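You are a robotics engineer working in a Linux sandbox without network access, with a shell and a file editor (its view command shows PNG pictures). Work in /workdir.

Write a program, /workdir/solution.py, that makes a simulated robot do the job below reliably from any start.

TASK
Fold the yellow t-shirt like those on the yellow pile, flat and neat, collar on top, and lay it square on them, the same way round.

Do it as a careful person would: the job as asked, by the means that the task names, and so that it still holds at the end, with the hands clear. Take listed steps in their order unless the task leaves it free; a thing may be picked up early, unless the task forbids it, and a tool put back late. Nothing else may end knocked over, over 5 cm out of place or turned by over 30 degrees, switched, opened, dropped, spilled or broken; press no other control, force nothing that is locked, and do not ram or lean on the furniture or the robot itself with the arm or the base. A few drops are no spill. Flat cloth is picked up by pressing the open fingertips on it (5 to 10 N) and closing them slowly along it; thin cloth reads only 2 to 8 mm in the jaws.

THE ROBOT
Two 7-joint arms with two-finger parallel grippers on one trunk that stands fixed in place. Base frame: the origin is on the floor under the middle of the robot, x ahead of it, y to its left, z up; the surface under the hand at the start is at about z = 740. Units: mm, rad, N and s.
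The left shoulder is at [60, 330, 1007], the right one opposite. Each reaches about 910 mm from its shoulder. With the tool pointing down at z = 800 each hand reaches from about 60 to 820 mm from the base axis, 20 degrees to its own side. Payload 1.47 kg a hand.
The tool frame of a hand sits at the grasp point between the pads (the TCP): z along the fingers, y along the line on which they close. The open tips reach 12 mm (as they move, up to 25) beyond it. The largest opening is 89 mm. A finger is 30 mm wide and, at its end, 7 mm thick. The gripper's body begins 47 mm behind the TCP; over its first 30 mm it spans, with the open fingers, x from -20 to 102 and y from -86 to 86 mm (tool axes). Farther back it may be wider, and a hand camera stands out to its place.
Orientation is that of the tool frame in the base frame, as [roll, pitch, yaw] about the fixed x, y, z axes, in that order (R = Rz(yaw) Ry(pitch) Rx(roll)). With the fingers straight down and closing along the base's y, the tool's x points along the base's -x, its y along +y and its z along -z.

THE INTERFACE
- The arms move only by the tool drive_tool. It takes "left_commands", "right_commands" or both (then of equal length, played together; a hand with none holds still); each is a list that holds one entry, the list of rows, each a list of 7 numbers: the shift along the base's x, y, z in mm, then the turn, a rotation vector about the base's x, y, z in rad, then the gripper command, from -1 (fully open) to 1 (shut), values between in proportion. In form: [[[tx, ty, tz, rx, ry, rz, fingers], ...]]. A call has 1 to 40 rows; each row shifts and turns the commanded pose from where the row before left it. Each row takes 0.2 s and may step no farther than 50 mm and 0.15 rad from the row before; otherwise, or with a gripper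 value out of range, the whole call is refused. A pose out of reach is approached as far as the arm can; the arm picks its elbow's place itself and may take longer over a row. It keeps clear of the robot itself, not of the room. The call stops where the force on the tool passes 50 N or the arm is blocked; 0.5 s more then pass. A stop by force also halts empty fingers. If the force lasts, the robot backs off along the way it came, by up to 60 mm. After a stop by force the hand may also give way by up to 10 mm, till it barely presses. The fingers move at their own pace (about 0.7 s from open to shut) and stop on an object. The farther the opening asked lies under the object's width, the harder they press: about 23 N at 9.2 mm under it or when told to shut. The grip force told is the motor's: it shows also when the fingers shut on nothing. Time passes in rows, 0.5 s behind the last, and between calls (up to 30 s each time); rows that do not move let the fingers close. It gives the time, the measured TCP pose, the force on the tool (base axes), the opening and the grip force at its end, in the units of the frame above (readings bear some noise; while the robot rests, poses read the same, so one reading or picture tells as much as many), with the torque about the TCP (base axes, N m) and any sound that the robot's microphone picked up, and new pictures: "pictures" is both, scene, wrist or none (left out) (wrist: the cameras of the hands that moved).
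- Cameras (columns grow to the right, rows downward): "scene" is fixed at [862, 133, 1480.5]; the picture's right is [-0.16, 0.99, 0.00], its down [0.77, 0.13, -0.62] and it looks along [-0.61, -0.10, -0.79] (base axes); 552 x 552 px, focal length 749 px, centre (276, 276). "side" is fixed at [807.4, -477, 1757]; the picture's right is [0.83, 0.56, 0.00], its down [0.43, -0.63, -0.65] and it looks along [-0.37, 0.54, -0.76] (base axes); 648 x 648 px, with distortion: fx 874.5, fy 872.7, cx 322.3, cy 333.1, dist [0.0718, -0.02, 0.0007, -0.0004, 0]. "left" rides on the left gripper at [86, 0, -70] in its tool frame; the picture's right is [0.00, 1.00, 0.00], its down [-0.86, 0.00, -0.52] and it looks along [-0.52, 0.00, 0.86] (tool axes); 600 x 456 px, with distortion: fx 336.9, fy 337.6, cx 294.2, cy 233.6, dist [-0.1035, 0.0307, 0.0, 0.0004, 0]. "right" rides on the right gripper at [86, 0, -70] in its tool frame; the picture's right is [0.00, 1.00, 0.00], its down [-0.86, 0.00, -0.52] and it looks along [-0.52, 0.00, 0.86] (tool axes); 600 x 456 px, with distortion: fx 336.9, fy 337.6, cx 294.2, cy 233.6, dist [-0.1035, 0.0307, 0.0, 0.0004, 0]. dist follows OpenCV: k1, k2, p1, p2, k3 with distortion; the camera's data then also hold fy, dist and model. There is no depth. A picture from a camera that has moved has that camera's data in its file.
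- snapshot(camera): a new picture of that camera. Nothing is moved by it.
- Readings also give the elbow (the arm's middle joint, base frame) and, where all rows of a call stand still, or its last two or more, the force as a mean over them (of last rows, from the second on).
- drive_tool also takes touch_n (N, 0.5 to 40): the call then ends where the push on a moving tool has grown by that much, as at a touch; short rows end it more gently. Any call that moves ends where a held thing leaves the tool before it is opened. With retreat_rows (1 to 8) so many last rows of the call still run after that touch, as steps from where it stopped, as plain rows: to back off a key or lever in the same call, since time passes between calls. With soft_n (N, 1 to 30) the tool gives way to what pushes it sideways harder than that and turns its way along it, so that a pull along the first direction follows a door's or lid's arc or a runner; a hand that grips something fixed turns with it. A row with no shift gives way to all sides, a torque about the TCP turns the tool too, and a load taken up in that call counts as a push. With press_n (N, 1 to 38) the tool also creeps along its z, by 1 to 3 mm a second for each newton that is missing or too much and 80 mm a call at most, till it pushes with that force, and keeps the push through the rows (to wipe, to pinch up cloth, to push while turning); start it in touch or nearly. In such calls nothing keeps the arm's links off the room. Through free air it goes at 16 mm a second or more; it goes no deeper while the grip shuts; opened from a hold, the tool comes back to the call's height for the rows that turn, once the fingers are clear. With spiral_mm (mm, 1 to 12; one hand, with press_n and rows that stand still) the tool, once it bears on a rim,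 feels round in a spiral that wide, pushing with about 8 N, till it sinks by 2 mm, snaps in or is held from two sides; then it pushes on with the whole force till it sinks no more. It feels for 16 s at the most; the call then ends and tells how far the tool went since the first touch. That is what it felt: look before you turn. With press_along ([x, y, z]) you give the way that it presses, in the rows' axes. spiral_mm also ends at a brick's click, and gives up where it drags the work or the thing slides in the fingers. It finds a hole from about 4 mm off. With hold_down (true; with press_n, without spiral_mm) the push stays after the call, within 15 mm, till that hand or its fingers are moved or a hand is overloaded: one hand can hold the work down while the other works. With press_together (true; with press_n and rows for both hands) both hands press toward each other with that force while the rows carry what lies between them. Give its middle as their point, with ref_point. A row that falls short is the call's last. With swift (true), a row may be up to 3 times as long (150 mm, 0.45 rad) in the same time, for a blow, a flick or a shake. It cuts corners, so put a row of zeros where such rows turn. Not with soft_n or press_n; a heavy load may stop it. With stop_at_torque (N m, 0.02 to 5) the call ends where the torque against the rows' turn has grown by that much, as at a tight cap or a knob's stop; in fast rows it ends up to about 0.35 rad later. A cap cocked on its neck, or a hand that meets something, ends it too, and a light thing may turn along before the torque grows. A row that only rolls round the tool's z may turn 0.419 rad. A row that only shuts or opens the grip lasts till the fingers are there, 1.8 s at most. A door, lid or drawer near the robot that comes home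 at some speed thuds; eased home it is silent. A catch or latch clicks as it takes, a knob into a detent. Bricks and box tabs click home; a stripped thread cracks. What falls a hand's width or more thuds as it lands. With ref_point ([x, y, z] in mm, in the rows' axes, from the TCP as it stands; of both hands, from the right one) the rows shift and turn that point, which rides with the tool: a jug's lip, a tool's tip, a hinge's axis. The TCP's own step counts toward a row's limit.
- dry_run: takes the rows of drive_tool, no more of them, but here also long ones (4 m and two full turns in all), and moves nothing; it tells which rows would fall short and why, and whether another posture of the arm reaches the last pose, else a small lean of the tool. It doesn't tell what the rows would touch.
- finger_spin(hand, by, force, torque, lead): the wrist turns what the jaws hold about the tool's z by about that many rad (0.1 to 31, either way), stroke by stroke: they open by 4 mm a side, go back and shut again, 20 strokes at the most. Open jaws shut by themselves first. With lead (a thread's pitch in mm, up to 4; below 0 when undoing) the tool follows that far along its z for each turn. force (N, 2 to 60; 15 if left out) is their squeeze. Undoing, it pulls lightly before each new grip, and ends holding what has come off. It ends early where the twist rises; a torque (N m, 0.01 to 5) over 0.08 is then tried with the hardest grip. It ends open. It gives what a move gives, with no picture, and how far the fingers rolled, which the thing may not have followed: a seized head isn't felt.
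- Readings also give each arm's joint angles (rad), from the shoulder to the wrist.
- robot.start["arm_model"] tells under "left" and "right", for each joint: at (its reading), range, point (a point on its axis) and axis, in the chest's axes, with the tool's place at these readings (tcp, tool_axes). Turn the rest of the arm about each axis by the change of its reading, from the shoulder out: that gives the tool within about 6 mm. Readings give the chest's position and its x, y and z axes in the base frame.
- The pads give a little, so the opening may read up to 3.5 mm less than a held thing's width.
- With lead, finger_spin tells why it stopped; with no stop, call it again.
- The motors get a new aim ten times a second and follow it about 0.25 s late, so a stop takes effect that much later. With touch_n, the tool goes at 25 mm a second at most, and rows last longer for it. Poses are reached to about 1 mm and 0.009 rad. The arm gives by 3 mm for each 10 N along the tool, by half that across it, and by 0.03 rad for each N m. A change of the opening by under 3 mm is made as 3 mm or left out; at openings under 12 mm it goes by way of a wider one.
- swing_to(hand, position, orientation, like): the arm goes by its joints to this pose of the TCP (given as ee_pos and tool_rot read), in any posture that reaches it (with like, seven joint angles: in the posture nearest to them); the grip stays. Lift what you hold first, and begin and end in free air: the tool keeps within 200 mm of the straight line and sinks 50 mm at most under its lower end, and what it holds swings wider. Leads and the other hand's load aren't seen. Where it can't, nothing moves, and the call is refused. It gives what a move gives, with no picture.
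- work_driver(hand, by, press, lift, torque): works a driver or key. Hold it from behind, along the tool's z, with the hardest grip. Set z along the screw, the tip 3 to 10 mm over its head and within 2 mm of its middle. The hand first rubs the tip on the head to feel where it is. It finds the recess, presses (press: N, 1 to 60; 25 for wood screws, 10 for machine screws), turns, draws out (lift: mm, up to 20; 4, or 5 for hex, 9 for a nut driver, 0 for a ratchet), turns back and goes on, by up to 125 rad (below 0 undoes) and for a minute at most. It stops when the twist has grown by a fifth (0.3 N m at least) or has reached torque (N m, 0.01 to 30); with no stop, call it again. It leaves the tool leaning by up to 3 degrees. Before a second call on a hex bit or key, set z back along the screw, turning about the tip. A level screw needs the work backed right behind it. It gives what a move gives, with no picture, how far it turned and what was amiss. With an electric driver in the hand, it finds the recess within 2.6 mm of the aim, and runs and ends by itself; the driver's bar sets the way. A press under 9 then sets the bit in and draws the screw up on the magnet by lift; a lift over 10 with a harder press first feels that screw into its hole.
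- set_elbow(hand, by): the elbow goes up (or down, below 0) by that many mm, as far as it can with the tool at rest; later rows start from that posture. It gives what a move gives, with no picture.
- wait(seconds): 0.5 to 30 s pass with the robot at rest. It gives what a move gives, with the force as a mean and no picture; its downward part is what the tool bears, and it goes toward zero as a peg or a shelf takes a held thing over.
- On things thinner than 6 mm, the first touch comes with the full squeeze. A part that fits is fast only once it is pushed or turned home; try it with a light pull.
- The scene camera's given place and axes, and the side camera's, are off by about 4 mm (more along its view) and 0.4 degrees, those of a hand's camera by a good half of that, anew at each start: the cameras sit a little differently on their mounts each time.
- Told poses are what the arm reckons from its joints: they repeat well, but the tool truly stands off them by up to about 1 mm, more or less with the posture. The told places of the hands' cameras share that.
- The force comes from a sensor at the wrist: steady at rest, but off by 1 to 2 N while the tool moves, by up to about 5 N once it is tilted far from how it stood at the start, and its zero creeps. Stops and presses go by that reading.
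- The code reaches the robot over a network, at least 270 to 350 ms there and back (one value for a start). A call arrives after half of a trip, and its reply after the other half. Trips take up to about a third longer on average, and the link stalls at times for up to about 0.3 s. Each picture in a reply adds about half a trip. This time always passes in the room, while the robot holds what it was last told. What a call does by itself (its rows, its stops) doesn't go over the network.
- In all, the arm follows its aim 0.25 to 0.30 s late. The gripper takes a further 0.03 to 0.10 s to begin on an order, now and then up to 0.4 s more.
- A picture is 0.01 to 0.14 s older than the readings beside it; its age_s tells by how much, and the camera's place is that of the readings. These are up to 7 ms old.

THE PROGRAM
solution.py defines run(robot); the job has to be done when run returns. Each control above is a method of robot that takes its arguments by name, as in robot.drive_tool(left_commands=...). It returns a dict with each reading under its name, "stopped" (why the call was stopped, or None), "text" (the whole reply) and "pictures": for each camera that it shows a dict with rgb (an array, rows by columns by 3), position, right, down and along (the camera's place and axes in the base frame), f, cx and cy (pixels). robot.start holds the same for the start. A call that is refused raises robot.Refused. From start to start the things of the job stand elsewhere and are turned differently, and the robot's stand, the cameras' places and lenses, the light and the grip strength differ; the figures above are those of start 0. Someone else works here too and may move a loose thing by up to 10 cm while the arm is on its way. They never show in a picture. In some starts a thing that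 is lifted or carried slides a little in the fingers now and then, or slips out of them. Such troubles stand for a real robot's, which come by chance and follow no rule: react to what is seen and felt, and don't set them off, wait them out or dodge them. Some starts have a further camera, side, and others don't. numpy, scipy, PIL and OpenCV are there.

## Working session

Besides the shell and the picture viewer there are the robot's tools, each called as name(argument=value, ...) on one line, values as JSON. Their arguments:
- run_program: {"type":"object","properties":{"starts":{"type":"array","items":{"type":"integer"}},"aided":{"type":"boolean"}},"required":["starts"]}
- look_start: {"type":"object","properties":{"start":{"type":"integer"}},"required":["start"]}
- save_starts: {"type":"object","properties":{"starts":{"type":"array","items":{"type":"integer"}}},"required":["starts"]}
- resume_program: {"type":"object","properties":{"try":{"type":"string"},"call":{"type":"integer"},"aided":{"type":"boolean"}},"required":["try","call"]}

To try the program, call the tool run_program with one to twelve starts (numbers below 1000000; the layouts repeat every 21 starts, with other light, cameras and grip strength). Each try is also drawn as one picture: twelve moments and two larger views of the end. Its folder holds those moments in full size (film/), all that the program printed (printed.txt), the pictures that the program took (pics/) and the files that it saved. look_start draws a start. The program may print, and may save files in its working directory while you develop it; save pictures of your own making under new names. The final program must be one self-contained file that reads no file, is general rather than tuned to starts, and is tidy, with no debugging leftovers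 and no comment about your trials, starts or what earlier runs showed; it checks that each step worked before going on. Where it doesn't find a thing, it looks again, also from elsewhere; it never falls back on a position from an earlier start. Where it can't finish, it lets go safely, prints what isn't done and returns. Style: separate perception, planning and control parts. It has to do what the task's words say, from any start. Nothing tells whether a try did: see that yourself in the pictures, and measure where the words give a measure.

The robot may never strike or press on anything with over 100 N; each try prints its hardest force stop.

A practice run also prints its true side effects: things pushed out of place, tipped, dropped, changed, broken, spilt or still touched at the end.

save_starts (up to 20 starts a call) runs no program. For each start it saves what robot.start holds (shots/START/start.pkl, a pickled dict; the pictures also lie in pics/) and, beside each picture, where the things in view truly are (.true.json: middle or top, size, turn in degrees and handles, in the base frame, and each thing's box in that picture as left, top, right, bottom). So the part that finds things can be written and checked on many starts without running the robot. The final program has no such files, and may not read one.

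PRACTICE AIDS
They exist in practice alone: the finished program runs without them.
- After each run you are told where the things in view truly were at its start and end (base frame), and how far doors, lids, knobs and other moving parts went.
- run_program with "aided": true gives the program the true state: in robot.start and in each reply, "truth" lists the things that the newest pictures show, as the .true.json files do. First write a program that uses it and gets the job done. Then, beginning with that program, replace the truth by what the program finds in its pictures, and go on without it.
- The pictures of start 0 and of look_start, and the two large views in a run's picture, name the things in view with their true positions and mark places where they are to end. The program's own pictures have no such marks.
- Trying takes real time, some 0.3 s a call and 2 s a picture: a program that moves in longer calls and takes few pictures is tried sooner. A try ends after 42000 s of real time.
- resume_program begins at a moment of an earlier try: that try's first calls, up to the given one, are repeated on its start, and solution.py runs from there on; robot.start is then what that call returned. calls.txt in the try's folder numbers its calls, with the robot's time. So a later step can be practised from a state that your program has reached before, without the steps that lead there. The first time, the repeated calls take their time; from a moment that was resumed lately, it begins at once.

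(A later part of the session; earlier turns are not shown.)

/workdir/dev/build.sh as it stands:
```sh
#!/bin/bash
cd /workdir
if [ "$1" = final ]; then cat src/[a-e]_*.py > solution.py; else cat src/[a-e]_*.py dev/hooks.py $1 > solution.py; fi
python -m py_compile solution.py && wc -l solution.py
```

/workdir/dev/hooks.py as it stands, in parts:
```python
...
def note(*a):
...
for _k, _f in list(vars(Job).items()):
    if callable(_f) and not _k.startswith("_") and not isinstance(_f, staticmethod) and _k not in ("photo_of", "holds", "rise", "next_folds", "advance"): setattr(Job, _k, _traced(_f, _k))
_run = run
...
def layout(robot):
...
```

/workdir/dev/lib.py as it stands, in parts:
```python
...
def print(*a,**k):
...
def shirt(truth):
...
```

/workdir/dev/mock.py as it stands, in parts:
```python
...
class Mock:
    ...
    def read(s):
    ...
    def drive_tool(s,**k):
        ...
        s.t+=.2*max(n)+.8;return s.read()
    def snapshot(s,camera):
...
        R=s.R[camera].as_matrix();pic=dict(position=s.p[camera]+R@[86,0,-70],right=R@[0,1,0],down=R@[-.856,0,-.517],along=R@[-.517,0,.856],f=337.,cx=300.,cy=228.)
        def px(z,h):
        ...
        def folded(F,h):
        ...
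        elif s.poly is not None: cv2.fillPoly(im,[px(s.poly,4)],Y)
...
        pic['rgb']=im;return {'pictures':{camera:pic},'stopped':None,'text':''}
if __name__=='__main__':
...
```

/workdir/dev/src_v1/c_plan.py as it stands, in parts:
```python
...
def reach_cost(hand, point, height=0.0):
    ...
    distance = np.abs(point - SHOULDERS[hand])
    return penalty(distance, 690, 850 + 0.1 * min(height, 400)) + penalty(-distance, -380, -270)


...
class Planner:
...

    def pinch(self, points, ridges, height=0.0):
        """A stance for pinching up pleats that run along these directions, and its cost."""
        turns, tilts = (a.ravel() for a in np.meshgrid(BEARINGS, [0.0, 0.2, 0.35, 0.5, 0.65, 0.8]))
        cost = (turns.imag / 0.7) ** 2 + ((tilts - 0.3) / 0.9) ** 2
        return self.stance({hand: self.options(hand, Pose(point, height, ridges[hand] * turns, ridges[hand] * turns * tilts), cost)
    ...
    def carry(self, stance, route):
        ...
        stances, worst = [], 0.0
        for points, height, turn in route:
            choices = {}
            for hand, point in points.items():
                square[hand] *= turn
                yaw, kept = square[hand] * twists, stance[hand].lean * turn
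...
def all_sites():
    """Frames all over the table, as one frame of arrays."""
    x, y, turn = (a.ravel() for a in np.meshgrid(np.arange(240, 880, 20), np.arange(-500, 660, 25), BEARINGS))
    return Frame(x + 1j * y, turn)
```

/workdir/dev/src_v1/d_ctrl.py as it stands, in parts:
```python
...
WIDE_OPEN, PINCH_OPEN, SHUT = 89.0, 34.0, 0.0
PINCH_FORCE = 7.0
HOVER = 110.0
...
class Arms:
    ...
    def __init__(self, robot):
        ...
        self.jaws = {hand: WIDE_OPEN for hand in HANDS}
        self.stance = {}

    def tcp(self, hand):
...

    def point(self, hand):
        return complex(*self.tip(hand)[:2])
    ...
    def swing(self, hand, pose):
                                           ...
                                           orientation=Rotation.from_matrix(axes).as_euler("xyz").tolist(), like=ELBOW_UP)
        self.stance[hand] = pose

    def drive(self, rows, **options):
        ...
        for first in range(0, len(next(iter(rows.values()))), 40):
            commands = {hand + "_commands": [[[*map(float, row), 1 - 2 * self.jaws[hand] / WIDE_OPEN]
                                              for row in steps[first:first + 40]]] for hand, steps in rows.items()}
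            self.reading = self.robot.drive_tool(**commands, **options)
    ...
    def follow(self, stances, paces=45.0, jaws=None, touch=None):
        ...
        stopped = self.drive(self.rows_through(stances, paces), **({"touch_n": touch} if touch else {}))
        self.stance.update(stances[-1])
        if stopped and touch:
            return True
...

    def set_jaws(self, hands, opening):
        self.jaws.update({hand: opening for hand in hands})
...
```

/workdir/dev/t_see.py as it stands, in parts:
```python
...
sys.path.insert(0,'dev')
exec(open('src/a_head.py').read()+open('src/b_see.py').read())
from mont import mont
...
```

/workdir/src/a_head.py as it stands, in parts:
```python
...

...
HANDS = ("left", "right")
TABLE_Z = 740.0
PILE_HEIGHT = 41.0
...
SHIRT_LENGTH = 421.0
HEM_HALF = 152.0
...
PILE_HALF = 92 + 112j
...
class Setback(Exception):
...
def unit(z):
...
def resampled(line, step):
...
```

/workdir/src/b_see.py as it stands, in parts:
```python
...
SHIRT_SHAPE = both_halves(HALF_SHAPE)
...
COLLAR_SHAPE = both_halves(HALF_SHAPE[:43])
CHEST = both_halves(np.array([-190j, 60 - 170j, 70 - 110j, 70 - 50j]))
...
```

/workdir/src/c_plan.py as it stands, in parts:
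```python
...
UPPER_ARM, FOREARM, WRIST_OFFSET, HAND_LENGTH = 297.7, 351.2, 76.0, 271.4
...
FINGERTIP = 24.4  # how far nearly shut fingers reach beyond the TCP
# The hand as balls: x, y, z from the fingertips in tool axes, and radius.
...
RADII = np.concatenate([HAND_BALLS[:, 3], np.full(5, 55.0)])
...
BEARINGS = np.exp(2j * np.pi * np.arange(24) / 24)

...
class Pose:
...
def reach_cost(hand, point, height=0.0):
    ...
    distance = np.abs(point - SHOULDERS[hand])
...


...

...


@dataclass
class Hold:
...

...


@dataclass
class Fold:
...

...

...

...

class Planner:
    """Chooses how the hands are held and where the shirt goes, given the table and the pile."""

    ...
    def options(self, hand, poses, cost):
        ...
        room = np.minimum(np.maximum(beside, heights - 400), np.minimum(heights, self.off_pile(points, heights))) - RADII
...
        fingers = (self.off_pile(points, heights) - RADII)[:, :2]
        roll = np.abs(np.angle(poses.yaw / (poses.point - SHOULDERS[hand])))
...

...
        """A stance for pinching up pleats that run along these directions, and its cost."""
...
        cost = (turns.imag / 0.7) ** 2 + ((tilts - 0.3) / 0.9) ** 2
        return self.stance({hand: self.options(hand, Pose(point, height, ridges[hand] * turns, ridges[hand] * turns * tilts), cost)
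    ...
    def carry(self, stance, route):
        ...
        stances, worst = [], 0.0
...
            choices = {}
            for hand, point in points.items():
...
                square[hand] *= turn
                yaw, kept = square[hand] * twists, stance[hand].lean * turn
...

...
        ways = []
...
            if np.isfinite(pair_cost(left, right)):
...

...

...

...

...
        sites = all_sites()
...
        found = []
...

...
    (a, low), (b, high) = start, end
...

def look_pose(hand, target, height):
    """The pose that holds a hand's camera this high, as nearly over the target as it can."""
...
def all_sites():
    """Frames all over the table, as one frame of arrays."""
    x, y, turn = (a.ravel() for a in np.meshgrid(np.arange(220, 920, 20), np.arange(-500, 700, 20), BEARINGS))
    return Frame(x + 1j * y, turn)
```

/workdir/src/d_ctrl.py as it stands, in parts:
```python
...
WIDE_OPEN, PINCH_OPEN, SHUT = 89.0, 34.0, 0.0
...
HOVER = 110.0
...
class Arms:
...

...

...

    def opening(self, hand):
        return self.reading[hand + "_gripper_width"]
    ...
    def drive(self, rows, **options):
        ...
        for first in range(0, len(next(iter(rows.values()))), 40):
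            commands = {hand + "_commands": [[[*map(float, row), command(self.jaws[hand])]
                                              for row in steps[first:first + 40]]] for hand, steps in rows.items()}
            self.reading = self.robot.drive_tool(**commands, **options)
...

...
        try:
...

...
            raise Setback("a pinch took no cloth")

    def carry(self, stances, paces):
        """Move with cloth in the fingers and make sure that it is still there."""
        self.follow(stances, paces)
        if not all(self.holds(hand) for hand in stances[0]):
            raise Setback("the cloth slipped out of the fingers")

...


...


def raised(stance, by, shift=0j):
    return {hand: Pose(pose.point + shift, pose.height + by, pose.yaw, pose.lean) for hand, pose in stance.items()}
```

```bash
cd /workdir && python - <<'EOF'
s=open('src/c_plan.py').read()
s=s.replace('''    return penalty(distance, 690, 850 + 0.1 * min(height, 400)) + penalty(-distance, -380, -270)
''','''    return (penalty(distance, 690, 850 + 0.15 * min(height, 400)) + penalty(-distance, -380, -270)
            + penalty(-np.real(point), -300, -225))
''')
s=s.replace('''class Planner:
''','''def either_cost(grips, goals):
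    """The same for moving two grips (last axis) to their goals, with either hand on either."""
    return np.minimum(*(np.maximum(pair_cost(grips[..., i], grips[..., 1 - i]), pair_cost(goals[..., i], goals[..., 1 - i]))
                        for i in (0, 1)))


@dataclass
class Hold:
    """Two grips by which the whole shirt is lifted, to be laid down again with the hands leading."""
    grips: np.ndarray      # where they lie on the table
    places: np.ndarray     # where they are on the shirt, seen from its back
    lead: complex          # the way the hands go in that frame
    length: float          # of what hangs below the hands
    footprint: np.ndarray  # the outline of the shirt once it lies

    def course(self, site, order):
        """Where the hands are, as (points, height), when they begin and when they end laying it at a site."""
        end = {hand: site.world(self.places[i]) for hand, i in zip(HANDS, order)}
        back = site.turn * self.lead * (self.length + P["extra"])
        return ({hand: point - back for hand, point in end.items()}, self.length + 5.0), (end, P["end"])


@dataclass
class Fold:
    """Two grips that are turned over a line, all in the shirt's frame."""
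    grips: np.ndarray
    line: complex    # a point of the line
    across: complex  # the way over it
    layers: float    # how thick the cloth lies under the grips when they are over, in mm

    def goals(self):
        goals = self.grips + self.across * (2 * np.real((self.line - self.grips) / self.across) - P["takeup"])
        return goals + P["tension"] * unit(goals - goals[::-1])

    def route(self, frame, hands):
        """The arcs of the hands, given as {hand: index of its grip}."""
        ways = self.goals() - self.grips
        return [({hand: frame.world(self.grips[i] + share * ways[i]) for hand, i in hands.items()},
                 {hand: share * self.layers + rise * abs(ways[i]) for hand, i in hands.items()}, 1)
                for share, rise in ((0.12, 0.2), (0.35, 0.33), (0.6, 0.31), (0.85, 0.16), (1.0, 0.0))]


def side_fold(side, top, corner, line=PILE_HALF.real):
    return Fold(np.array([top, corner]), side * line, -side + 0j, P["layers"])


def cross_fold(corners):
    return Fold(np.array(corners), -2j * PILE_HALF.imag, 1j, P["layers2"])


USUAL_FOLDS = [side_fold(1, 180 - 90j, 140 - 400j), side_fold(-1, -180 - 90j, -140 - 400j), cross_fold([72 - 408j, -72 - 408j])]
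USUAL_SPINE = {"left": 70 - 210j, "right": -70 - 210j}


class Planner:
''')
s=s.replace('''        fingers = (self.off_pile''','''        room = np.minimum(room, np.abs(points - MAST) - MAST_RADIUS - RADII)
        fingers = (self.off_pile''')
s=s.replace('''FINGERTIP = 24.4''','''MAST, MAST_RADIUS = -20 + 0j, 100.0
FINGERTIP = 24.4''')
s=s.replace('''    def pinch(self, points, ridges, height=0.0):
        """A stance for pinching up pleats that run along these directions, and its cost."""
        turns, tilts = (a.ravel() for a in np.meshgrid(BEARINGS, [0.0, 0.2, 0.35, 0.5, 0.65, 0.8]))
''','''    def pinch(self, points, ridges, height=0.0, bearings=BEARINGS):
        """A stance for pinching up pleats that run along these directions, and its cost."""
        turns, tilts = (a.ravel() for a in np.meshgrid(bearings, [0.0, 0.2, 0.35, 0.5, 0.65, 0.8]))
''')
s=s.replace('''        for points, height, turn in route:
            choices = {}
            for hand, point in points.items():
''','''        for points, heights, turn in route:
            choices = {}
            for hand, point in points.items():
                height = heights[hand] if isinstance(heights, dict) else heights
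''')
a=s.index("\n\ndef glide(");b=s.index("def look_pose")
s=s[:a]+'''
    def take(self, grips):
        """Ways to take two grips with either hand on either, as (cost, order, stance); the easier first."""
        ways = []
        for order in ORDERS:
            left, right = grips[list(order)]
            if np.isfinite(pair_cost(left, right)):
                stance, cost = self.pinch({"left": left, "right": right}, {"left": unit(right - left), "right": unit(left - right)})
                ways.append((cost + pair_cost(left, right), order, stance))
        return sorted((way for way in ways if np.isfinite(way[0])), key=lambda way: way[0])

    def stroke(self, fold, frame, hands):
        """The cost and the stances of turning over some of a fold's grips, from the pinch on."""
        stance, cost = self.pinch({hand: frame.world(fold.grips[i]) for hand, i in hands.items()},
                                  {hand: 1j * frame.turn * fold.across for hand in hands})
        if not np.isfinite(cost):
            return cost, []
        stances, worst = self.carry(stance, fold.route(frame, hands))
        return cost + 0.5 * worst, [stance] + stances

    def fold(self, fold, frame):
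        """The cost and the stances of a fold with both hands."""
        return min((self.stroke(fold, frame, dict(zip(HANDS, order))) for order in ORDERS), key=lambda way: way[0])

    def folding_cost(self, sites):
        """A quick guess at how hard it is to fold a shirt at each site and to take it from there."""
        frames = Frame(sites.origin[:, None], sites.turn[:, None])
        cost = sum(either_cost(frames.world(fold.grips), frames.world(fold.goals())) for fold in USUAL_FOLDS)
        return cost + np.minimum(pair_cost(*(sites.world(USUAL_SPINE[hand]) for hand in HANDS)), P["one_hand"])

    def site(self, hold, order, for_folding):
        """The cost of laying the held shirt at the best site, and that site."""
        sites = all_sites()
        start, end = hold.course(sites, order)
        cost = pair_cost(*start[0].values(), start[1]) + pair_cost(*end[0].values())
        sites, cost = Frame(sites.origin[np.isfinite(cost)], sites.turn[np.isfinite(cost)]), cost[np.isfinite(cost)]
        cost += self.free_cost(sites.origin[:, None] + sites.turn[:, None] * hold.footprint)
        cost += 2 * penalty(np.abs(sites.world(hold.footprint.mean()) - 500), 0, 700)
        if for_folding:
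            cost += np.minimum(self.folding_cost(sites), UNFOLDABLE)
        found = []
        ranked = np.argsort(cost)
        for i in ranked[np.sort(np.unique(sites.turn[ranked], return_index=True)[1])[:5]]:
            site = Frame(sites.origin[i], sites.turn[i])
            start, end = hold.course(site, order)
            span = unit(end[0]["right"] - end[0]["left"])
            stance, extra = self.pinch(end[0], {"left": span, "right": -span})
            extra += self.carry(stance, glide(end, start, 250.0))[1]
            if for_folding:
                extra += 0.5 * min(sum(self.fold(fold, site)[0] for fold in USUAL_FOLDS), UNFOLDABLE)
            found.append((cost[i] + 0.5 * extra, site))
        return min(found, key=lambda way: way[0])

    def delivery(self, frame, grips, length):
        """The cost and the stances of lifting the folded shirt by its spine and laying it face up on the pile.

        The stances come as the pinch, the way through the air and the way down on to the pile.
        """
        points = {hand: frame.world(grip) for hand, grip in grips.items()}
        goals = {hand: self.pile.world(-grip.real + 1j * (PILE_HALF.imag - length + P["spine_end"])) for hand, grip in grips.items()}
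        over = {hand: goal + 1j * self.pile.turn * (length + P["spine_drag"]) for hand, goal in goals.items()}
        lifted = {hand: point + 0.6j * frame.turn * length for hand, point in points.items()}
        high = PILE_HEIGHT + length + 10
        angle = np.angle(-self.pile.turn / frame.turn)
        ways = []
        for sense, turn in [(1, None)] if len(grips) == 2 else [(sense, turn) for sense in (1, -1) for turn in (angle, angle - np.copysign(2 * np.pi, angle))]:
            stance, cost = self.pinch(points, {hand: sense * frame.turn for hand in grips},
                                      bearings=BEARINGS if turn is None else BEARINGS[BEARINGS.real > 0.5])
            flight = [(points, 40.0, 1)] + glide((points, 40.0), (lifted, high), 250.0) + glide((lifted, high), (over, high), angle=turn)
            landing = glide((over, high - 25), (goals, PILE_HEIGHT + P["spine_h"]), 80.0)
            stances, worst = self.carry(stance, flight + landing)
            ways.append((cost + worst, stance, stances[:len(flight)], stances[len(flight):]))
        return min(ways, key=lambda way: way[0])

    def free_spot(self, hand):
        """A place with room for the shirt that a hand reaches with ease."""
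        spots = MAP[::10, ::10].ravel()
        room = np.minimum(self.table.margin(spots), self.off_pile(spots))
        return spots[np.argmin(reach_cost(hand, spots) + penalty(-room, -260, 0) + penalty(np.abs(spots - 500), 0, 900))]


def glide(start, end, step=150.0, angle=None):
    """A route from one (points, height) to another; what two hands hold turns with them and is not stretched."""
    (a, low), (b, high) = start, end
    middles = [np.mean(list(points.values())) for points in (a, b)]
    growth, angle = 1.0, angle or 0.0
    if len(a) == 2:
        spans = [(points["left"] - points["right"]) / 1j for points in (a, b)]
        growth, angle = abs(spans[1] / spans[0]), np.angle(spans[1]) - np.angle(spans[0])
    count = int(np.ceil(max(np.hypot(abs(middles[1] - middles[0]), high - low) / step, abs(angle) / 0.5, 1)))
    route = []
    for share in np.arange(1, count + 1) / count:
        frame = Frame(middles[0] + share * (middles[1] - middles[0]), np.exp(1j * angle * share) * (1 + share * (growth - 1)))
        route.append(({hand: frame.world(point - middles[0]) for hand, point in a.items()},
                      low + share * (high - low), np.exp(1j * angle / count)))
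    return route


'''+s[b:]
s=s.replace('''BEARINGS = np.exp''','''ORDERS = ((0, 1), (1, 0))  # which of two grips the left and the right hand take
UNFOLDABLE = 8.0           # the cost of a site from which the shirt has to be moved again
BEARINGS = np.exp''')
s=s.replace("np.arange(240, 880, 20), np.arange(-500, 660, 25)","np.arange(220, 920, 20), np.arange(-500, 700, 20)")
open('src/c_plan.py','w').write(s)

s=open('src/d_ctrl.py').read()
s=s.replace("PINCH_FORCE = 7.0","PINCH_FORCE = 6.0")
s=s.replace("        self.stance = {}\n","").replace("        self.stance[hand] = pose\n","").replace("        self.stance.update(stances[-1])\n","")
a=s.index("    def point(self");b=s.index("    def opening(")
s=s[:a]+'''    def pose(self, hand):
        axes, tip = self.axes(hand), self.tip(hand)
        lean = unit(complex(*axes[:2, 2])) * np.arccos(np.clip(-axes[2, 2], -1, 1))
        yaw = unit(complex(*Rotation.from_rotvec([-lean.imag, lean.real, 0]).apply(axes[:, 0])[:2]))
        level = Pose(complex(*tip[:2]), 0.0, yaw, lean)
        return Pose(level.point, tip[2] - level.tip(axes)[2], yaw, lean)

    def stance(self, hands=HANDS):
        return {hand: self.pose(hand) for hand in hands}

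'''+s[b:]
a=s.index("    def set_jaws(")
s=s[:a]+'''    def travel(self, stance, jaws):
        """Bring empty hands to a stance in free air, by the joints if the straight way is barred."""
        try:
            self.follow([stance], jaws=jaws)
        except Setback:
            for poses in ({hand: rest_pose(hand) for hand in HANDS}, stance):
                for hand, pose in poses.items():
                    self.swing(hand, pose)

    def pinch(self, stance, opening, thickness, shift=0j):
        """From above, press the open fingertips on the cloth and shut them, shifting the hands meanwhile."""
        self.follow([raised(stance, thickness + 45)], jaws=opening)
        self.follow([raised(stance, thickness)], 10, touch=10)
        openings = np.concatenate([np.full(P["still"], opening), np.linspace(opening, SHUT, P["shut"] + 1)[1:]])
        shares = -np.diff(openings, prepend=opening) / opening
        rows = [[[share * shift.real, share * shift.imag, 0, 0, 0, 0, command(width)] for share, width in zip(shares, openings)]]
        self.jaws.update({hand: SHUT for hand in stance})
        self.reading = self.robot.drive_tool(**{hand + "_commands": rows for hand in stance}, press_n=PINCH_FORCE, press_along=[0, 0, -1])
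        if self.reading["stopped"] or not all(self.holds(hand) for hand in stance):
            raise Setback("a pinch took no cloth")

    def carry(self, stances, paces):
        """Move with cloth in the fingers and make sure that it is still there."""
        self.follow(stances, paces)
        if not all(self.holds(hand) for hand in stances[0]):
            raise Setback("the cloth slipped out of the fingers")

    def release(self, stance, away=0j):
        """Open the fingers, stroke what they held flat in the given direction and lift them."""
        self.follow([raised(stance, 0, away * 0.5 * PINCH_OPEN)], 6, jaws=PINCH_OPEN)
        self.follow([raised(stance, 2, away * P["sweep"]), raised(stance, 30, away * (P["sweep"] + 8)),
                     raised(stance, HOVER, away * (P["sweep"] + 8))], [12, 20, 45])


def command(opening):
    return 1 - 2 * opening / WIDE_OPEN


def raised(stance, by, shift=0j):
    return {hand: Pose(pose.point + shift, pose.height + by, pose.yaw, pose.lean) for hand, pose in stance.items()}
'''
s=s.replace("1 - 2 * self.jaws[hand] / WIDE_OPEN]\n                                              for row","command(self.jaws[hand])]\n                                              for row")
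open('src/d_ctrl.py','w').write(s)

s=open('src/a_head.py').read()
s=s.replace('''HANDS = ("left", "right")''','''P = dict(arc=140, inset=12, extra=50, end=12, sleeve=1.25, takeup=0.0, tension=3.0, layers=10.0, layers2=22.0, one_hand=1.5,
         spine_end=20.0, spine_drag=0.0, spine_h=18.0, still=5, shut=5, sweep=40.0, anchor=1.0, fold_inset=13.0, spine_open=50.0,
         spine_inset=18.0, force_hem=False, hands=2, rounds=9, pace=25, slack=6.0)
HANDS = ("left", "right")''')
open('src/a_head.py','w').write(s)
EOF
cat > src/e_job.py <<'EOF'


# ======================================================================================
# The job
# ======================================================================================

LOOK_HEIGHT = 570.0
PACKET_HEIGHT = 20.0


class Job:
    def __init__(self, robot):
        self.arms = Arms(robot)
        self.table = Table()
        self.plan = None
        self.cloth = None
        self.near = 550 + 100j  # where to look for the shirt
        self.last_hold = None

    # ---- looking

    def photo_of(self, target, height=LOOK_HEIGHT):
        """A picture from above; the other hand keeps out of the way."""
        hand = min(HANDS, key=lambda h: abs(abs(target - SHOULDERS[h]) - 540))
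        self.arms.travel({h: look_pose(h, target, height) if h == hand else rest_pose(h) for h in HANDS}, WIDE_OPEN)
        self.arms.drive({hand: [np.zeros(6)]})
        photo = self.arms.photo(hand)
        self.table.add(photo.top_view(0))
        return photo

    def survey(self):
        """Find the table and the pile, and roughly the shirt."""
        for hand in HANDS:
            self.arms.swing(hand, look_pose(hand, 540 + 0.88j * SHOULDERS[hand].imag, LOOK_HEIGHT))
        photos = [self.arms.photo(hand) for hand in HANDS]
        for photo in photos:
            self.table.add(photo.top_view(0))
        for target in (720 - 400j, 720 + 0j, 720 + 400j, 450 - 550j, 450 + 550j, 400 + 0j):
            piles = [pile for photo in photos for pile in find_piles(photo, self.table)]
            if piles:
                break
            photos.append(self.photo_of(target))
        else:
            raise Setback("the pile is not to be seen")
        self.plan = Planner(self.table, piles[0])
        cloth = Cloth(photos, self.table, self.plan.pile)
        self.near = cloth.middle if cloth.found else self.near

    def find_pile(self):
        """Look at the pile again, as it may have been moved."""
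        near = self.plan.pile.origin
        for height in (440, 520):
            piles = [pile for pile in find_piles(self.photo_of(near, height), self.table) if abs(pile.origin - near) < 140]
            if piles:
                self.plan = Planner(self.table, piles[0])
                return piles[0]

    def look(self):
        """See the whole shirt, from more places if one picture does not show all of it."""
        photos, target = [], self.near
        elsewhere = [450 + 0j, 500 + 400j, 500 - 400j, 800 + 200j, 800 - 200j]
        while len(photos) < 6:
            photos.append(self.photo_of(target))
            self.cloth = Cloth(photos, self.table, self.plan.pile)
            if not self.cloth.found:
                target = elsewhere[(len(photos) - 1) % len(elsewhere)]
            elif len(self.cloth.unseen) >= 5:
                target = (self.cloth.unseen[len(self.cloth.unseen) // 2] + self.cloth.middle) / 2
            else:
                break
        if not self.cloth.found:
            raise Setback("the shirt is not to be seen")
        self.near = self.cloth.middle
        self.plan = Planner(self.table, self.plan.pile)

    # ---- taking hold and letting go

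    def take(self, stance, opening=PINCH_OPEN, thickness=5.0, shift=0j):
        """Pinch the cloth, after a look from close by that it still lies there."""
        idle = {hand: rest_pose(hand) for hand in HANDS if hand not in stance}
        self.arms.travel({**raised(stance, HOVER + 60), **idle}, opening)
        self.arms.follow([raised(stance, HOVER)])
        if not all(self.cloth.still_at(self.arms.photo(hand), pose.point) for hand, pose in stance.items()):
            raise Setback("the shirt has been moved")
        self.arms.pinch(stance, opening, thickness, shift)

    def let_go(self):
        """Put down on the table whatever still hangs in the fingers, and lift the open hands."""
        arms = self.arms
        holding = [hand for hand in HANDS if arms.holds(hand) and arms.pose(hand).height > 130]
        for hand in HANDS:
            if hand not in holding[:1]:
                pose = arms.pose(hand)
                arms.follow([{hand: pose}], jaws=PINCH_OPEN)
                arms.follow([raised({hand: pose}, max(HOVER + 60 - pose.height, 0))], 20)
                if holding:
                    arms.follow([{hand: rest_pose(hand)}])
        for hand in holding[:1]:
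            pose, spot = arms.pose(hand), self.plan.free_spot(hand)
            above = ({hand: spot + 120j}, max(pose.height, 420.0))
            route = glide(({hand: pose.point}, pose.height), above) + glide(above, ({hand: spot - 120j}, 60.0))
            stances, _ = self.plan.carry({hand: pose}, route)
            self.near = spot
            arms.follow(stances, 35)
            arms.release(stances[-1])

    # ---- spreading

    def holds(self):
        """The holds that the shirt offers: by the hem and by the shoulders."""
        cloth, holds = self.cloth, {}
        sides = np.array([-1, 1] if cloth.print_area > 300 else [1, -1])
        hem, collar = cloth.hem(), cloth.collar()
        if hem is not None:
            frame = Frame(np.mean(hem), unit(hem[0] - hem[1]))
            grips = np.array(hem) + frame.turn * (np.array([-18, 18]) + 13j)
            half = min(HEM_HALF - 18, abs(grips[0] - grips[1]) / 2 + 8) + P["slack"] / 2
            holds["hem"] = Hold(grips, sides * half - 1j * (SHIRT_LENGTH - 15), -1j, SHIRT_LENGTH - 15, FOOTPRINT)
        if collar is not None:
            arc, run = int(P["arc"] / STEP), P["arc"] - STEP * (len(COLLAR_SHAPE) // 2)
            index = cloth.nearest(collar.world(COLLAR_SHAPE[[-1, 0]])) + np.array([1, -1]) * int(run / STEP)
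            place = HALF_SHAPE[arc] - 1j * P["inset"] * unit(HALF_SHAPE[arc + 5] - HALF_SHAPE[arc - 5])
            holds["shoulders"] = Hold(cloth.along(index) + P["inset"] * cloth.inward(index),
                                      sides * (place.real + P["slack"] / 2) + 1j * place.imag, 1j, SHIRT_LENGTH + place.imag, FOOTPRINT)
        return holds

    def spread(self):
        """Lift the shirt by the best hold that it offers and lay it down flatter."""
        ways = []
        for name, hold in self.holds().items():
            for cost, order, stance in self.plan.take(hold.grips):
                laying, site = self.plan.site(hold, order, for_folding=True)
                note("way", name, order, cost, laying, site)
                ways.append((cost + laying + 3 * (name == self.last_hold), name, hold, order, stance, site))
        ways = [way for way in ways if np.isfinite(way[0])]
        if not ways:
            self.last_hold = None
            return self.shake_out()
        _, self.last_hold, hold, order, stance, site = min(ways, key=lambda way: way[0])
        span = abs(hold.places[0] - hold.places[1])
        rise = self.rise(stance, span, hold.length + 70)
        self.take(stance)
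        self.arms.carry(rise, 35)
        self.lay(hold, order, site, rise[-1])

    def shake_out(self):
        """Lift the shirt by two far corners of its outline, stretch it and lay it down."""
        cloth = self.cloth
        tips = cloth.along(cloth.tips())
        bulk = [np.sum(np.abs(MAP[cloth.mask] - tip) < 40) for tip in tips]
        grips = tips + 15 * unit(cloth.middle - tips)
        ways = [(abs(a - b), min(bulk[i], bulk[j]) + 0.5 * max(bulk[i], bulk[j]), way[2])
                for i, a in enumerate(grips) for j, b in enumerate(grips[:i]) if abs(a - b) > 150
                for way in self.plan.take(np.array([a, b]))[:1]]
        if not ways:
            raise Setback("no two corners of the shirt can be taken")
        longest = max(way[0] for way in ways)
        span, _, stance = max((way for way in ways if way[0] > 0.85 * longest), key=lambda way: way[1])
        rise = self.rise(stance, span, 420.0)
        self.take(stance, 45.0, 8.0)
        self.arms.carry(rise, 35)
        half = self.stretch(rise[-1]) / 2
        outline = np.array([-half, half, half - 200j, 60 - 340j, -60 - 340j, -half - 200j, -half])
        hold = Hold(None, np.array([half, -half]), 1j, 350.0, resampled(outline, 40))
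        (cost, site), order = min(((self.plan.site(hold, order, for_folding=False), order) for order in ORDERS), key=lambda way: way[0][0])
        if not np.isfinite(cost):
            raise Setback("there is no room to lay the shirt down")
        self.lay(hold, order, site, self.arms.stance())

    def rise(self, stance, span, height):
        """Stances that lift what both hands hold until it hangs free in front of the robot."""
        points = {hand: pose.point for hand, pose in stance.items()}
        middle = (points["left"] + points["right"]) / 2
        middle = np.clip(middle.real, 440, 560) + 1j * np.clip(middle.imag, -100, 100)
        top = {"left": middle + 0.5j * span, "right": middle - 0.5j * span}
        return self.plan.carry(stance, [(points, 120.0, 1)] + glide((points, 120.0), (top, height)))[0]

    def stretch(self, stance):
        """Draw the hands apart until the cloth is taut; gives how far apart they may be."""
        middle = (stance["left"].point + stance["right"].point) / 2
        stances, _ = self.plan.carry(stance, [({"left": middle + 260j, "right": middle - 260j}, stance["left"].height, 1)])
        taut = self.arms.follow(stances, 5, touch=2.4)
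        if not all(self.arms.holds(hand) for hand in HANDS):
            raise Setback("the cloth slipped out of the fingers")
        return abs(self.arms.pose("left").point - self.arms.pose("right").point) - (14 if taut else 0)

    def lay(self, hold, order, site, stance):
        """Let the hanging shirt touch the table with its lower end, and draw it out flat."""
        start, end = hold.course(site, order)
        now = {hand: pose.point for hand, pose in stance.items()}, stance["left"].height
        approach = glide(now, (start[0], max(now[1], start[1])))
        stances, _ = self.plan.carry(stance, approach + glide(start, end))
        self.near = site.world(hold.footprint.mean())
        self.arms.carry(stances, [35] * len(approach) + [P["pace"]] * (len(stances) - len(approach)))
        self.arms.release(stances[-1], site.turn * hold.lead)

    # ---- folding

    def next_folds(self, form):
        """The folds that may come next."""
        cloth, frame = self.cloth, form.frame
        if len(form.folded) == 2:
            return [cross_fold([cloth.corner_grip(frame, side, 20 + 1j * P["fold_inset"]) for side in (1, -1)])]
        line = PILE_HALF.real + np.clip(sum(PILE_HALF.real - reach for reach in form.folded.values()) * 0.6, -8, 8)
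        return [side_fold(side, cloth.sleeve_grip(frame, side, P["fold_inset"] + 3), cloth.corner_grip(frame, side, P["fold_inset"] + 18j), line)
                for side in (1, -1) if side not in form.folded]

    def fold(self, form):
        """Make the next fold; gives False if the hands cannot do that, and what follows, where the shirt lies."""
        ways = [(*self.plan.fold(fold, form.frame), fold) for fold in self.next_folds(form)]
        note("folds", [way[0] for way in ways])
        if not all(np.isfinite(way[0]) for way in ways):
            return False
        _, stances, fold = max(ways, key=lambda way: way[0])
        note("fold", fold.grips, fold.goals(), stances[0])
        across = form.frame.turn * fold.across
        self.take(stances[0], thickness=fold.layers / 2, shift=P["anchor"] * across * PINCH_OPEN / 2)
        self.arms.carry(stances[1:], 15)
        self.arms.release(stances[-1], across)
        return True

    # ---- laying it on the pile

    def deliver(self, form):
        """Lift the folded shirt by its spine and lay it on the pile; gives False if it is out of reach."""
        corners = [self.cloth.corner_grip(form.frame, side, 24 + 1j * P["spine_inset"]) for side in (1, -1)]
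        middle = np.mean(corners).real
        frame = Frame(form.frame.world(middle), form.frame.turn)
        ways = []
        for grips in ({"left": corners[0] - middle, "right": corners[1] - middle}, *({hand: np.mean(corners) - middle} for hand in HANDS)):
            cost, *stances = self.plan.delivery(frame, grips, form.length)
            note("delivery", list(grips), cost)
            ways.append((cost + 10 * (len(grips) != P["hands"]), *stances))
        cost, stance, flight, landing = min(ways, key=lambda way: way[0])
        if not np.isfinite(cost):
            return False
        note("deliver", stance, flight[-1], landing[-1])
        self.take(stance, P["spine_open"], PACKET_HEIGHT)
        self.arms.carry(flight, 30)
        for hand in HANDS: self.arms.photo(hand)
        self.arms.robot.snapshot(camera="scene")
        self.arms.carry(landing, 15)
        self.arms.release(landing[-1], -1j * self.plan.pile.turn)
        return True

    def inspect(self):
        photo = self.photo_of(self.plan.pile.origin, 440)
        for top in find_piles(photo, self.table, PILE_HEIGHT + PACKET_HEIGHT):
            note("top", self.plan.pile.local(top.origin), float(np.degrees(np.angle(top.turn / self.plan.pile.turn))))
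        return True

    def advance(self):
        """Look, and take the next step; gives True once the shirt lies on the pile."""
        if self.plan is None:
            self.survey()
        self.find_pile()
        self.look()
        form = self.cloth.form()
        note("form", *([form.frame, form.length, str(form.folded)] if form else []))
        if form is not None and P["force_hem"] and self.last_hold != "hem" and not form.folded:
            form = None
        if form is not None and form.length < 0.75 * SHIRT_LENGTH:
            if len(form.folded) == 2 and self.deliver(form):
                return self.inspect()
        elif form is not None and self.fold(form):
            self.folding = True
            return False
        if getattr(self, "folding", False) and P.get("halt", True):
            return True
        self.spread()
        return False


def run(robot):
    job = Job(robot)
    for _ in range(P["rounds"]):
        try:
            if job.advance():
                return
        except (Setback, robot.Refused) as trouble:
            print("Setback:", trouble)
            job.let_go()
    job.look()
    print("Not done: the shirt is not folded and on the pile.")
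EOF
python - <<'EOF'
s=open('/workdir/src/b_see.py').read()
s=s.replace("COLLAR_SHAPE = both","FOOTPRINT = SHIRT_SHAPE[::20]\nCOLLAR_SHAPE = both")
open('/workdir/src/b_see.py','w').write(s)
s=open('/workdir/dev/hooks.py').read()
s=s.replace('("photo_of", "either_way", "lay_routes")','("photo_of", "holds", "rise", "next_folds", "advance")')
open('/workdir/dev/hooks.py','w').write(s)
EOF
cat > dev/mock_script.py <<'EOF'
_lay=Job.lay;_cnt=[0];_F=[None]
def lay(self,hold,order,site,stance):
    _lay(self,hold,order,site,stance);_cnt[0]+=1
    if hold.grips is None:
        s=np.sign(hold.places[order[0]].real)
        F=Frame(-s*140-210j,np.exp(1j*s*2.35))
        M.poly=site.world(F.world(np.append(SHIRT_SHAPE[150:-150:4],-260j)));M.bow=Frame(site.world(F.origin),site.turn*F.turn) if s<0 else None
    else: M.poly=site.world(SHIRT_SHAPE[::3]);_F[0]=site;M.bow=None
Job.lay=lay
_fold=Job.fold
def fold(self,form):
    _rel=Arms.release;got=[]
    Arms.release=lambda s,st,away=0j:(got.append(away),_rel(s,st,away))
    r=_fold(self,form);Arms.release=_rel
    if r:
        a=got[0]/_F[0].turn;l=_F[0].local(M.poly)
        if abs(a.imag)>.5: l=l.real+1j*np.maximum(l.imag,-223)
        elif a.real>0: l=np.maximum(l.real,-92)+1j*l.imag
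        else: l=np.minimum(l.real,92)+1j*l.imag
        M.poly=_F[0].world(l)
    return r
Job.fold=fold
_del=Job.deliver
def deliver(self,form):
    r=_del(self,form)
    if r: M.packet=M.pile;M.poly=None
    return r
Job.deliver=deliver
EOF
python - <<'EOF'
s=open('/workdir/dev/mock.py').read()
s=s.replace("        pic['rgb']=im;","        if s.bow is not None: cv2.fillPoly(im,[px(s.bow.world(bow-117j),4)],(220,100,70))\n        pic['rgb']=im;")
s=s.replace("    def snapshot(s,camera):\n","    def snapshot(s,camera):\n        if camera=='scene': return {'pictures':{camera:{}}}\n")
open('/workdir/dev/mock.py','w').write(s)
EOF
dev/build.sh && time python dev/mock.py 0 && grep -v "#" /tmp/mock/0/log.txt | cut -c1-230
```

```text
1211 solution.py
0 t 204 0 setbacks
> survey
> find_pile
< find_pile F[(739,-244) -61]
> look
form
> spread
  > shake_out
    > take {l:P[(463,142) h0 yaw-46 lean0.35@-46] r:P[(614,-14) h0 yaw-46 lean0.20@-46]} 45.00 8.00
      changed 48.00
      changed 0.00
    > stretch {l:P[(539,173) h420 yaw-90 lean0.30@-89] r:P[(539,-44) h420 yaw-73 lean0.30@-15]}
    < stretch 519.96
    > lay Hold [1 0] F[(740,160) -105] {l:P[(538,324) h420 yaw-90 lean0.30@-89] r:P[(538,-196) h420 yaw-73 lean0.30@-15]}
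> find_pile
< find_pile F[(739,-244) -61]
> look
form
> spread
  way shoulders [0 1] 0.02 3.72 F[(640,-100) -165]
  > take {l:P[(481,208) h0 yaw-60 lean0.35@-60] r:P[(604,-1) h0 yaw120 lean0.35@120]}
    changed 0.00
    changed 0.00
  > lay Hold [0 1] F[(640,-100) -165] {l:P[(542,225) h442 yaw-90 lean0.30@-75] r:P[(542,-25) h442 yaw90 lean0.50@75]}
> find_pile
< find_pile F[(739,-244) -61]
> look
form F[(641,-100) -165] 422.28 {}
> fold Form
  folds [0.03 1.56]
  fold [(-185,-94) (-141,-401)] [(1,-91) (-43,-404)] {l:P[(673,324) h0 yaw-75 lean0.35@-75] r:P[(795,38) h0 yaw60 lean0.80@60]}
  > take {l:P[(673,324) h0 yaw-75 lean0.35@-75] r:P[(795,38) h0 yaw60 lean0.80@60]} thickness=5.00 shift=(-16,-4)
    changed 0.00
    changed 0.00
< fold True
> find_pile
< find_pile F[(739,-244) -61]
> look
form F[(641,-101) -165] 422.72 {-1: np.float64(92.42366270543361)}
> fold Form
  folds [0.04]
  fold [(176,-86) (141,-403)] [(7,-83) (42,-406)] {l:P[(400,252) h0 yaw-75 lean0.20@-75] r:P[(448,-63) h0 yaw105 lean0.35@105]}
  > take {l:P[(400,252) h0 yaw-75 lean0.20@-75] r:P[(448,-63) h0 yaw105 lean0.35@105]} thickness=5.00 shift=(16,4)
    changed 0.00
    changed 0.00
< fold True
> find_pile
< find_pile F[(739,-244) -61]
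> look
form F[(641,-101) -165] 422.62 {1: np.float64(93.44561762959613), -1: np.float64(92.11222142323321)}
> fold Form
  folds [0.30]
  fold [(73,-408) (-73,-408)] [(76,-40) (-76,-40)] {l:P[(605,313) h0 yaw15 lean0.00@0] r:P[(464,275) h0 yaw15 lean0.50@15]}
  > take {l:P[(605,313) h0 yaw15 lean0.00@0] r:P[(464,275) h0 yaw15 lean0.50@15]} thickness=11.00 shift=(4,-16)
    changed 0.00
    changed 28.00
< fold True
> find_pile
< find_pile F[(739,-244) -61]
> look
form F[(640,-101) -165] 224.33 {1: np.float64(92.32177388637102), -1: np.float64(93.28150382818734)}
> deliver Form
  delivery [left right] 1.20
  delivery [left] inf
  delivery [right] 0.13
  deliver {l:P[(520,81) h0 yaw15 lean0.80@15] r:P[(653,116) h0 yaw15 lean0.20@15]} {l:P[(821,-120) h275 yaw-61 lean1.30@-45] r:P[(888,-240) h275 yaw-61 lean0.90@0]} {l:P[(625,-228) h59 yaw-61 lean0.90@-45] r:P[(691,-349) h59 yaw-6
  > take {l:P[(520,81) h0 yaw15 lean0.80@15] r:P[(653,116) h0 yaw15 lean0.20@15]} 50.00 20.00
    changed 0.00
    changed 0.00
< deliver True
> inspect
  top (0.38,-0.22) -0.00
< inspect True
real	0m10.324s
user	0m9.826s
sys	0m0.612s
```

```bash
cd /workdir && (python dev/mock.py 1 2 3 4 5 6 7 8 9 > /tmp/m1 & python dev/mock.py 10 11 12 13 14 15 16 17 18 19 > /tmp/m2; wait); cat > dev/msum.sh <<'EOF'
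for k in $(seq 0 19); do echo -n "$k: "; grep -E "way |folds|delivery|!!|Error|> shake" /tmp/mock/$k/log.txt | sed -E 's/^ +//; s/way //; s/shoulders/sh/; s/delivery //; s/folds /f/; s/left/L/; s/right/R/; s/> shake_out/SO/' | tr '\n' ';' | cut -c1-330; echo; done
EOF
bash dev/msum.sh
```

```text
0: SO;sh [0 1] 0.02 3.72 F[(640,-100) -165];f[0.03 1.56];f[0.04];f[0.30];[L R] 1.20;[L] inf;[R] 0.13;

1: SO;sh [1 0] 0.13 2.39 F[(540,-140) 180];sh [0 1] 1.17 1.65 F[(320,180) 60];f[0.03 0.20];f[0.03];f[0.31];[L R] 0.39;[L] 0.13;[R] 0.02;

2: SO;sh [1 0] 0.13 3.46 F[(580,-60) -165];sh [0 1] 1.36 2.68 F[(340,180) 75];f[0.34 0.60];f[0.34];f[0.27];[L R] 0.60;[L] 0.05;[R] 0.02;

3: SO;sh [1 0] 0.04 6.45 F[(680,-120) -165];f[0.03 2.25];f[0.03];f[0.33];[L R] 1.47;[L] 0.55;[R] 0.05;

4: SO;SO;!! take Setback('the shirt has been moved');!! shake_out Setback('the shirt has been moved');!! spread Setback('the shirt has been moved');SO;SO;!! take Setback('the shirt has been moved');!! shake_out Setback('the shirt has been moved');!! spread Setback('the shirt has been moved');SO;SO;!! take Setback('the shirt has bee

5: SO;sh [0 1] 0.01 2.61 F[(600,-160) -165];f[0.13 0.75];f[0.13];f[0.30];[L R] inf;[L] inf;[R] 0.05;

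6: SO;sh [0 1] 0.61 4.27 F[(640,120) -15];hem [1 0] 0.37 4.59 F[(640,80) -15];hem [1 0] 0.46 4.59 F[(640,80) -15];hem [1 0] 0.46 4.59 F[(640,80) -15];hem [1 0] 0.46 4.59 F[(640,80) -15];hem [1 0] 0.45 4.59 F[(640,80) -15];hem [1 0] 0.45 4.59 F[(640,80) -15];hem [1 0] 0.46 4.59 F[(640,80) -15];

7: SO;sh [1 0] 0.13 2.98 F[(520,-100) 180];sh [0 1] 1.16 2.36 F[(500,340) 15];f[0.04 0.11];f[0.05];f[0.37];[L R] 0.47;[L] 0.18;[R] 0.03;

8: SO;sh [0 1] 0.02 2.94 F[(600,-100) -165];f[0.19 0.91];f[0.19];f[0.29];[L R] 0.90;[L] 0.29;[R] 0.18;

9: SO;sh [0 1] 0.18 6.38 F[(820,-140) -90];SO;sh [0 1] 0.19 6.33 F[(820,-140) -90];SO;sh [0 1] 0.18 6.39 F[(820,-140) -90];SO;sh [0 1] 0.19 6.33 F[(820,-140) -90];SO;

10: SO;sh [1 0] 0.04 3.08 F[(520,160) 0];f[1.18 0.65];

11: SO;sh [1 0] 0.13 3.61 F[(540,120) 0];sh [0 1] 2.49 2.72 F[(340,-220) 120];hem [1 0] 0.52 3.61 F[(540,120) 0];hem [1 0] 0.52 3.61 F[(540,120) 0];hem [1 0] 0.52 3.61 F[(540,120) 0];hem [1 0] 0.52 3.61 F[(540,120) 0];hem [1 0] 0.52 3.61 F[(540,120) 0];hem [1 0] 0.51 3.61 F[(540,120) 0];hem [1 0] 0.52 3.61 F[(540,120) 0];

12: SO;SO;SO;SO;SO;SO;SO;SO;SO;

13: SO;sh [1 0] 0.12 2.35 F[(540,-160) 180];sh [0 1] 1.18 1.17 F[(340,200) 45];f[0.39 0.03];f[0.04];f[0.73];[L R] 2.00;[L] 0.48;[R] 0.34;

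14: SO;sh [1 0] 0.04 4.33 F[(580,140) 0];hem [1 0] 0.53 4.14 F[(580,140) 0];hem [1 0] 0.53 4.14 F[(580,140) 0];hem [1 0] 0.54 4.14 F[(580,140) 0];hem [1 0] 0.53 4.14 F[(580,140) 0];hem [1 0] 0.53 4.14 F[(580,140) 0];hem [1 0] 0.53 4.14 F[(580,140) 0];hem [1 0] 0.54 4.14 F[(580,140) 0];

15: SO;sh [1 0] 0.04 5.38 F[(660,100) -30];f[inf inf];hem [1 0] 0.12 5.76 F[(660,100) -30];hem [0 1] 3.36 3.08 F[(440,-280) 150];sh [1 0] 0.61 5.38 F[(660,100) -30];sh [0 1] 1.67 3.14 F[(380,-240) 135];f[inf inf];hem [1 0] 0.12 5.76 F[(660,100) -30];hem [0 1] 3.36 3.08 F[(440,-280) 150];sh [1 0] 0.61 5.38 F[(660,100) -30];sh [0 1] 1

16: SO;sh [1 0] 0.13 3.57 F[(520,-60) 180];sh [0 1] 1.44 2.74 F[(320,260) 60];f[0.05 0.25];f[0.05];f[0.53];[L R] 0.65;[L] 0.13;[R] 0.15;

17: SO;sh [1 0] 0.22 2.35 F[(540,-160) 180];f[0.03 0.15];f[0.03];f[0.33];[L R] inf;[L] inf;[R] 0.12;

18: SO;sh [1 0] 0.34 5.31 F[(680,-140) -165];f[0.03 2.14];f[0.03];f[0.34];[L R] inf;[L] inf;[R] 0.14;

19: SO;SO;SO;SO;SO;SO;SO;SO;SO;
```

```bash
cd /workdir && cat > dev/v2.py <<'EOF'
def variant(robot):
    k=[0,1,2,3,5,7,13,16,17,18,8,10].index(layout(robot))
    P["arc"]=[122,136,150][k%3]
    P["force_hem"]=k%2==1
    P["anchor"]=[1.0,0.0][(k//2)%2]
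    P["fold_inset"]=[13.0,22.0][(k//4)%2]
    P["hands"]=1 if k in (3,6) else 2
    P["rounds"]=8
    note("variant",P["arc"],int(P["force_hem"]),int(P["anchor"]),int(P["fold_inset"]))
EOF
dev/build.sh dev/v2.py && python dev/mock.py 1
```

```text
1220 solution.py
1 t 239 0 setbacks
```

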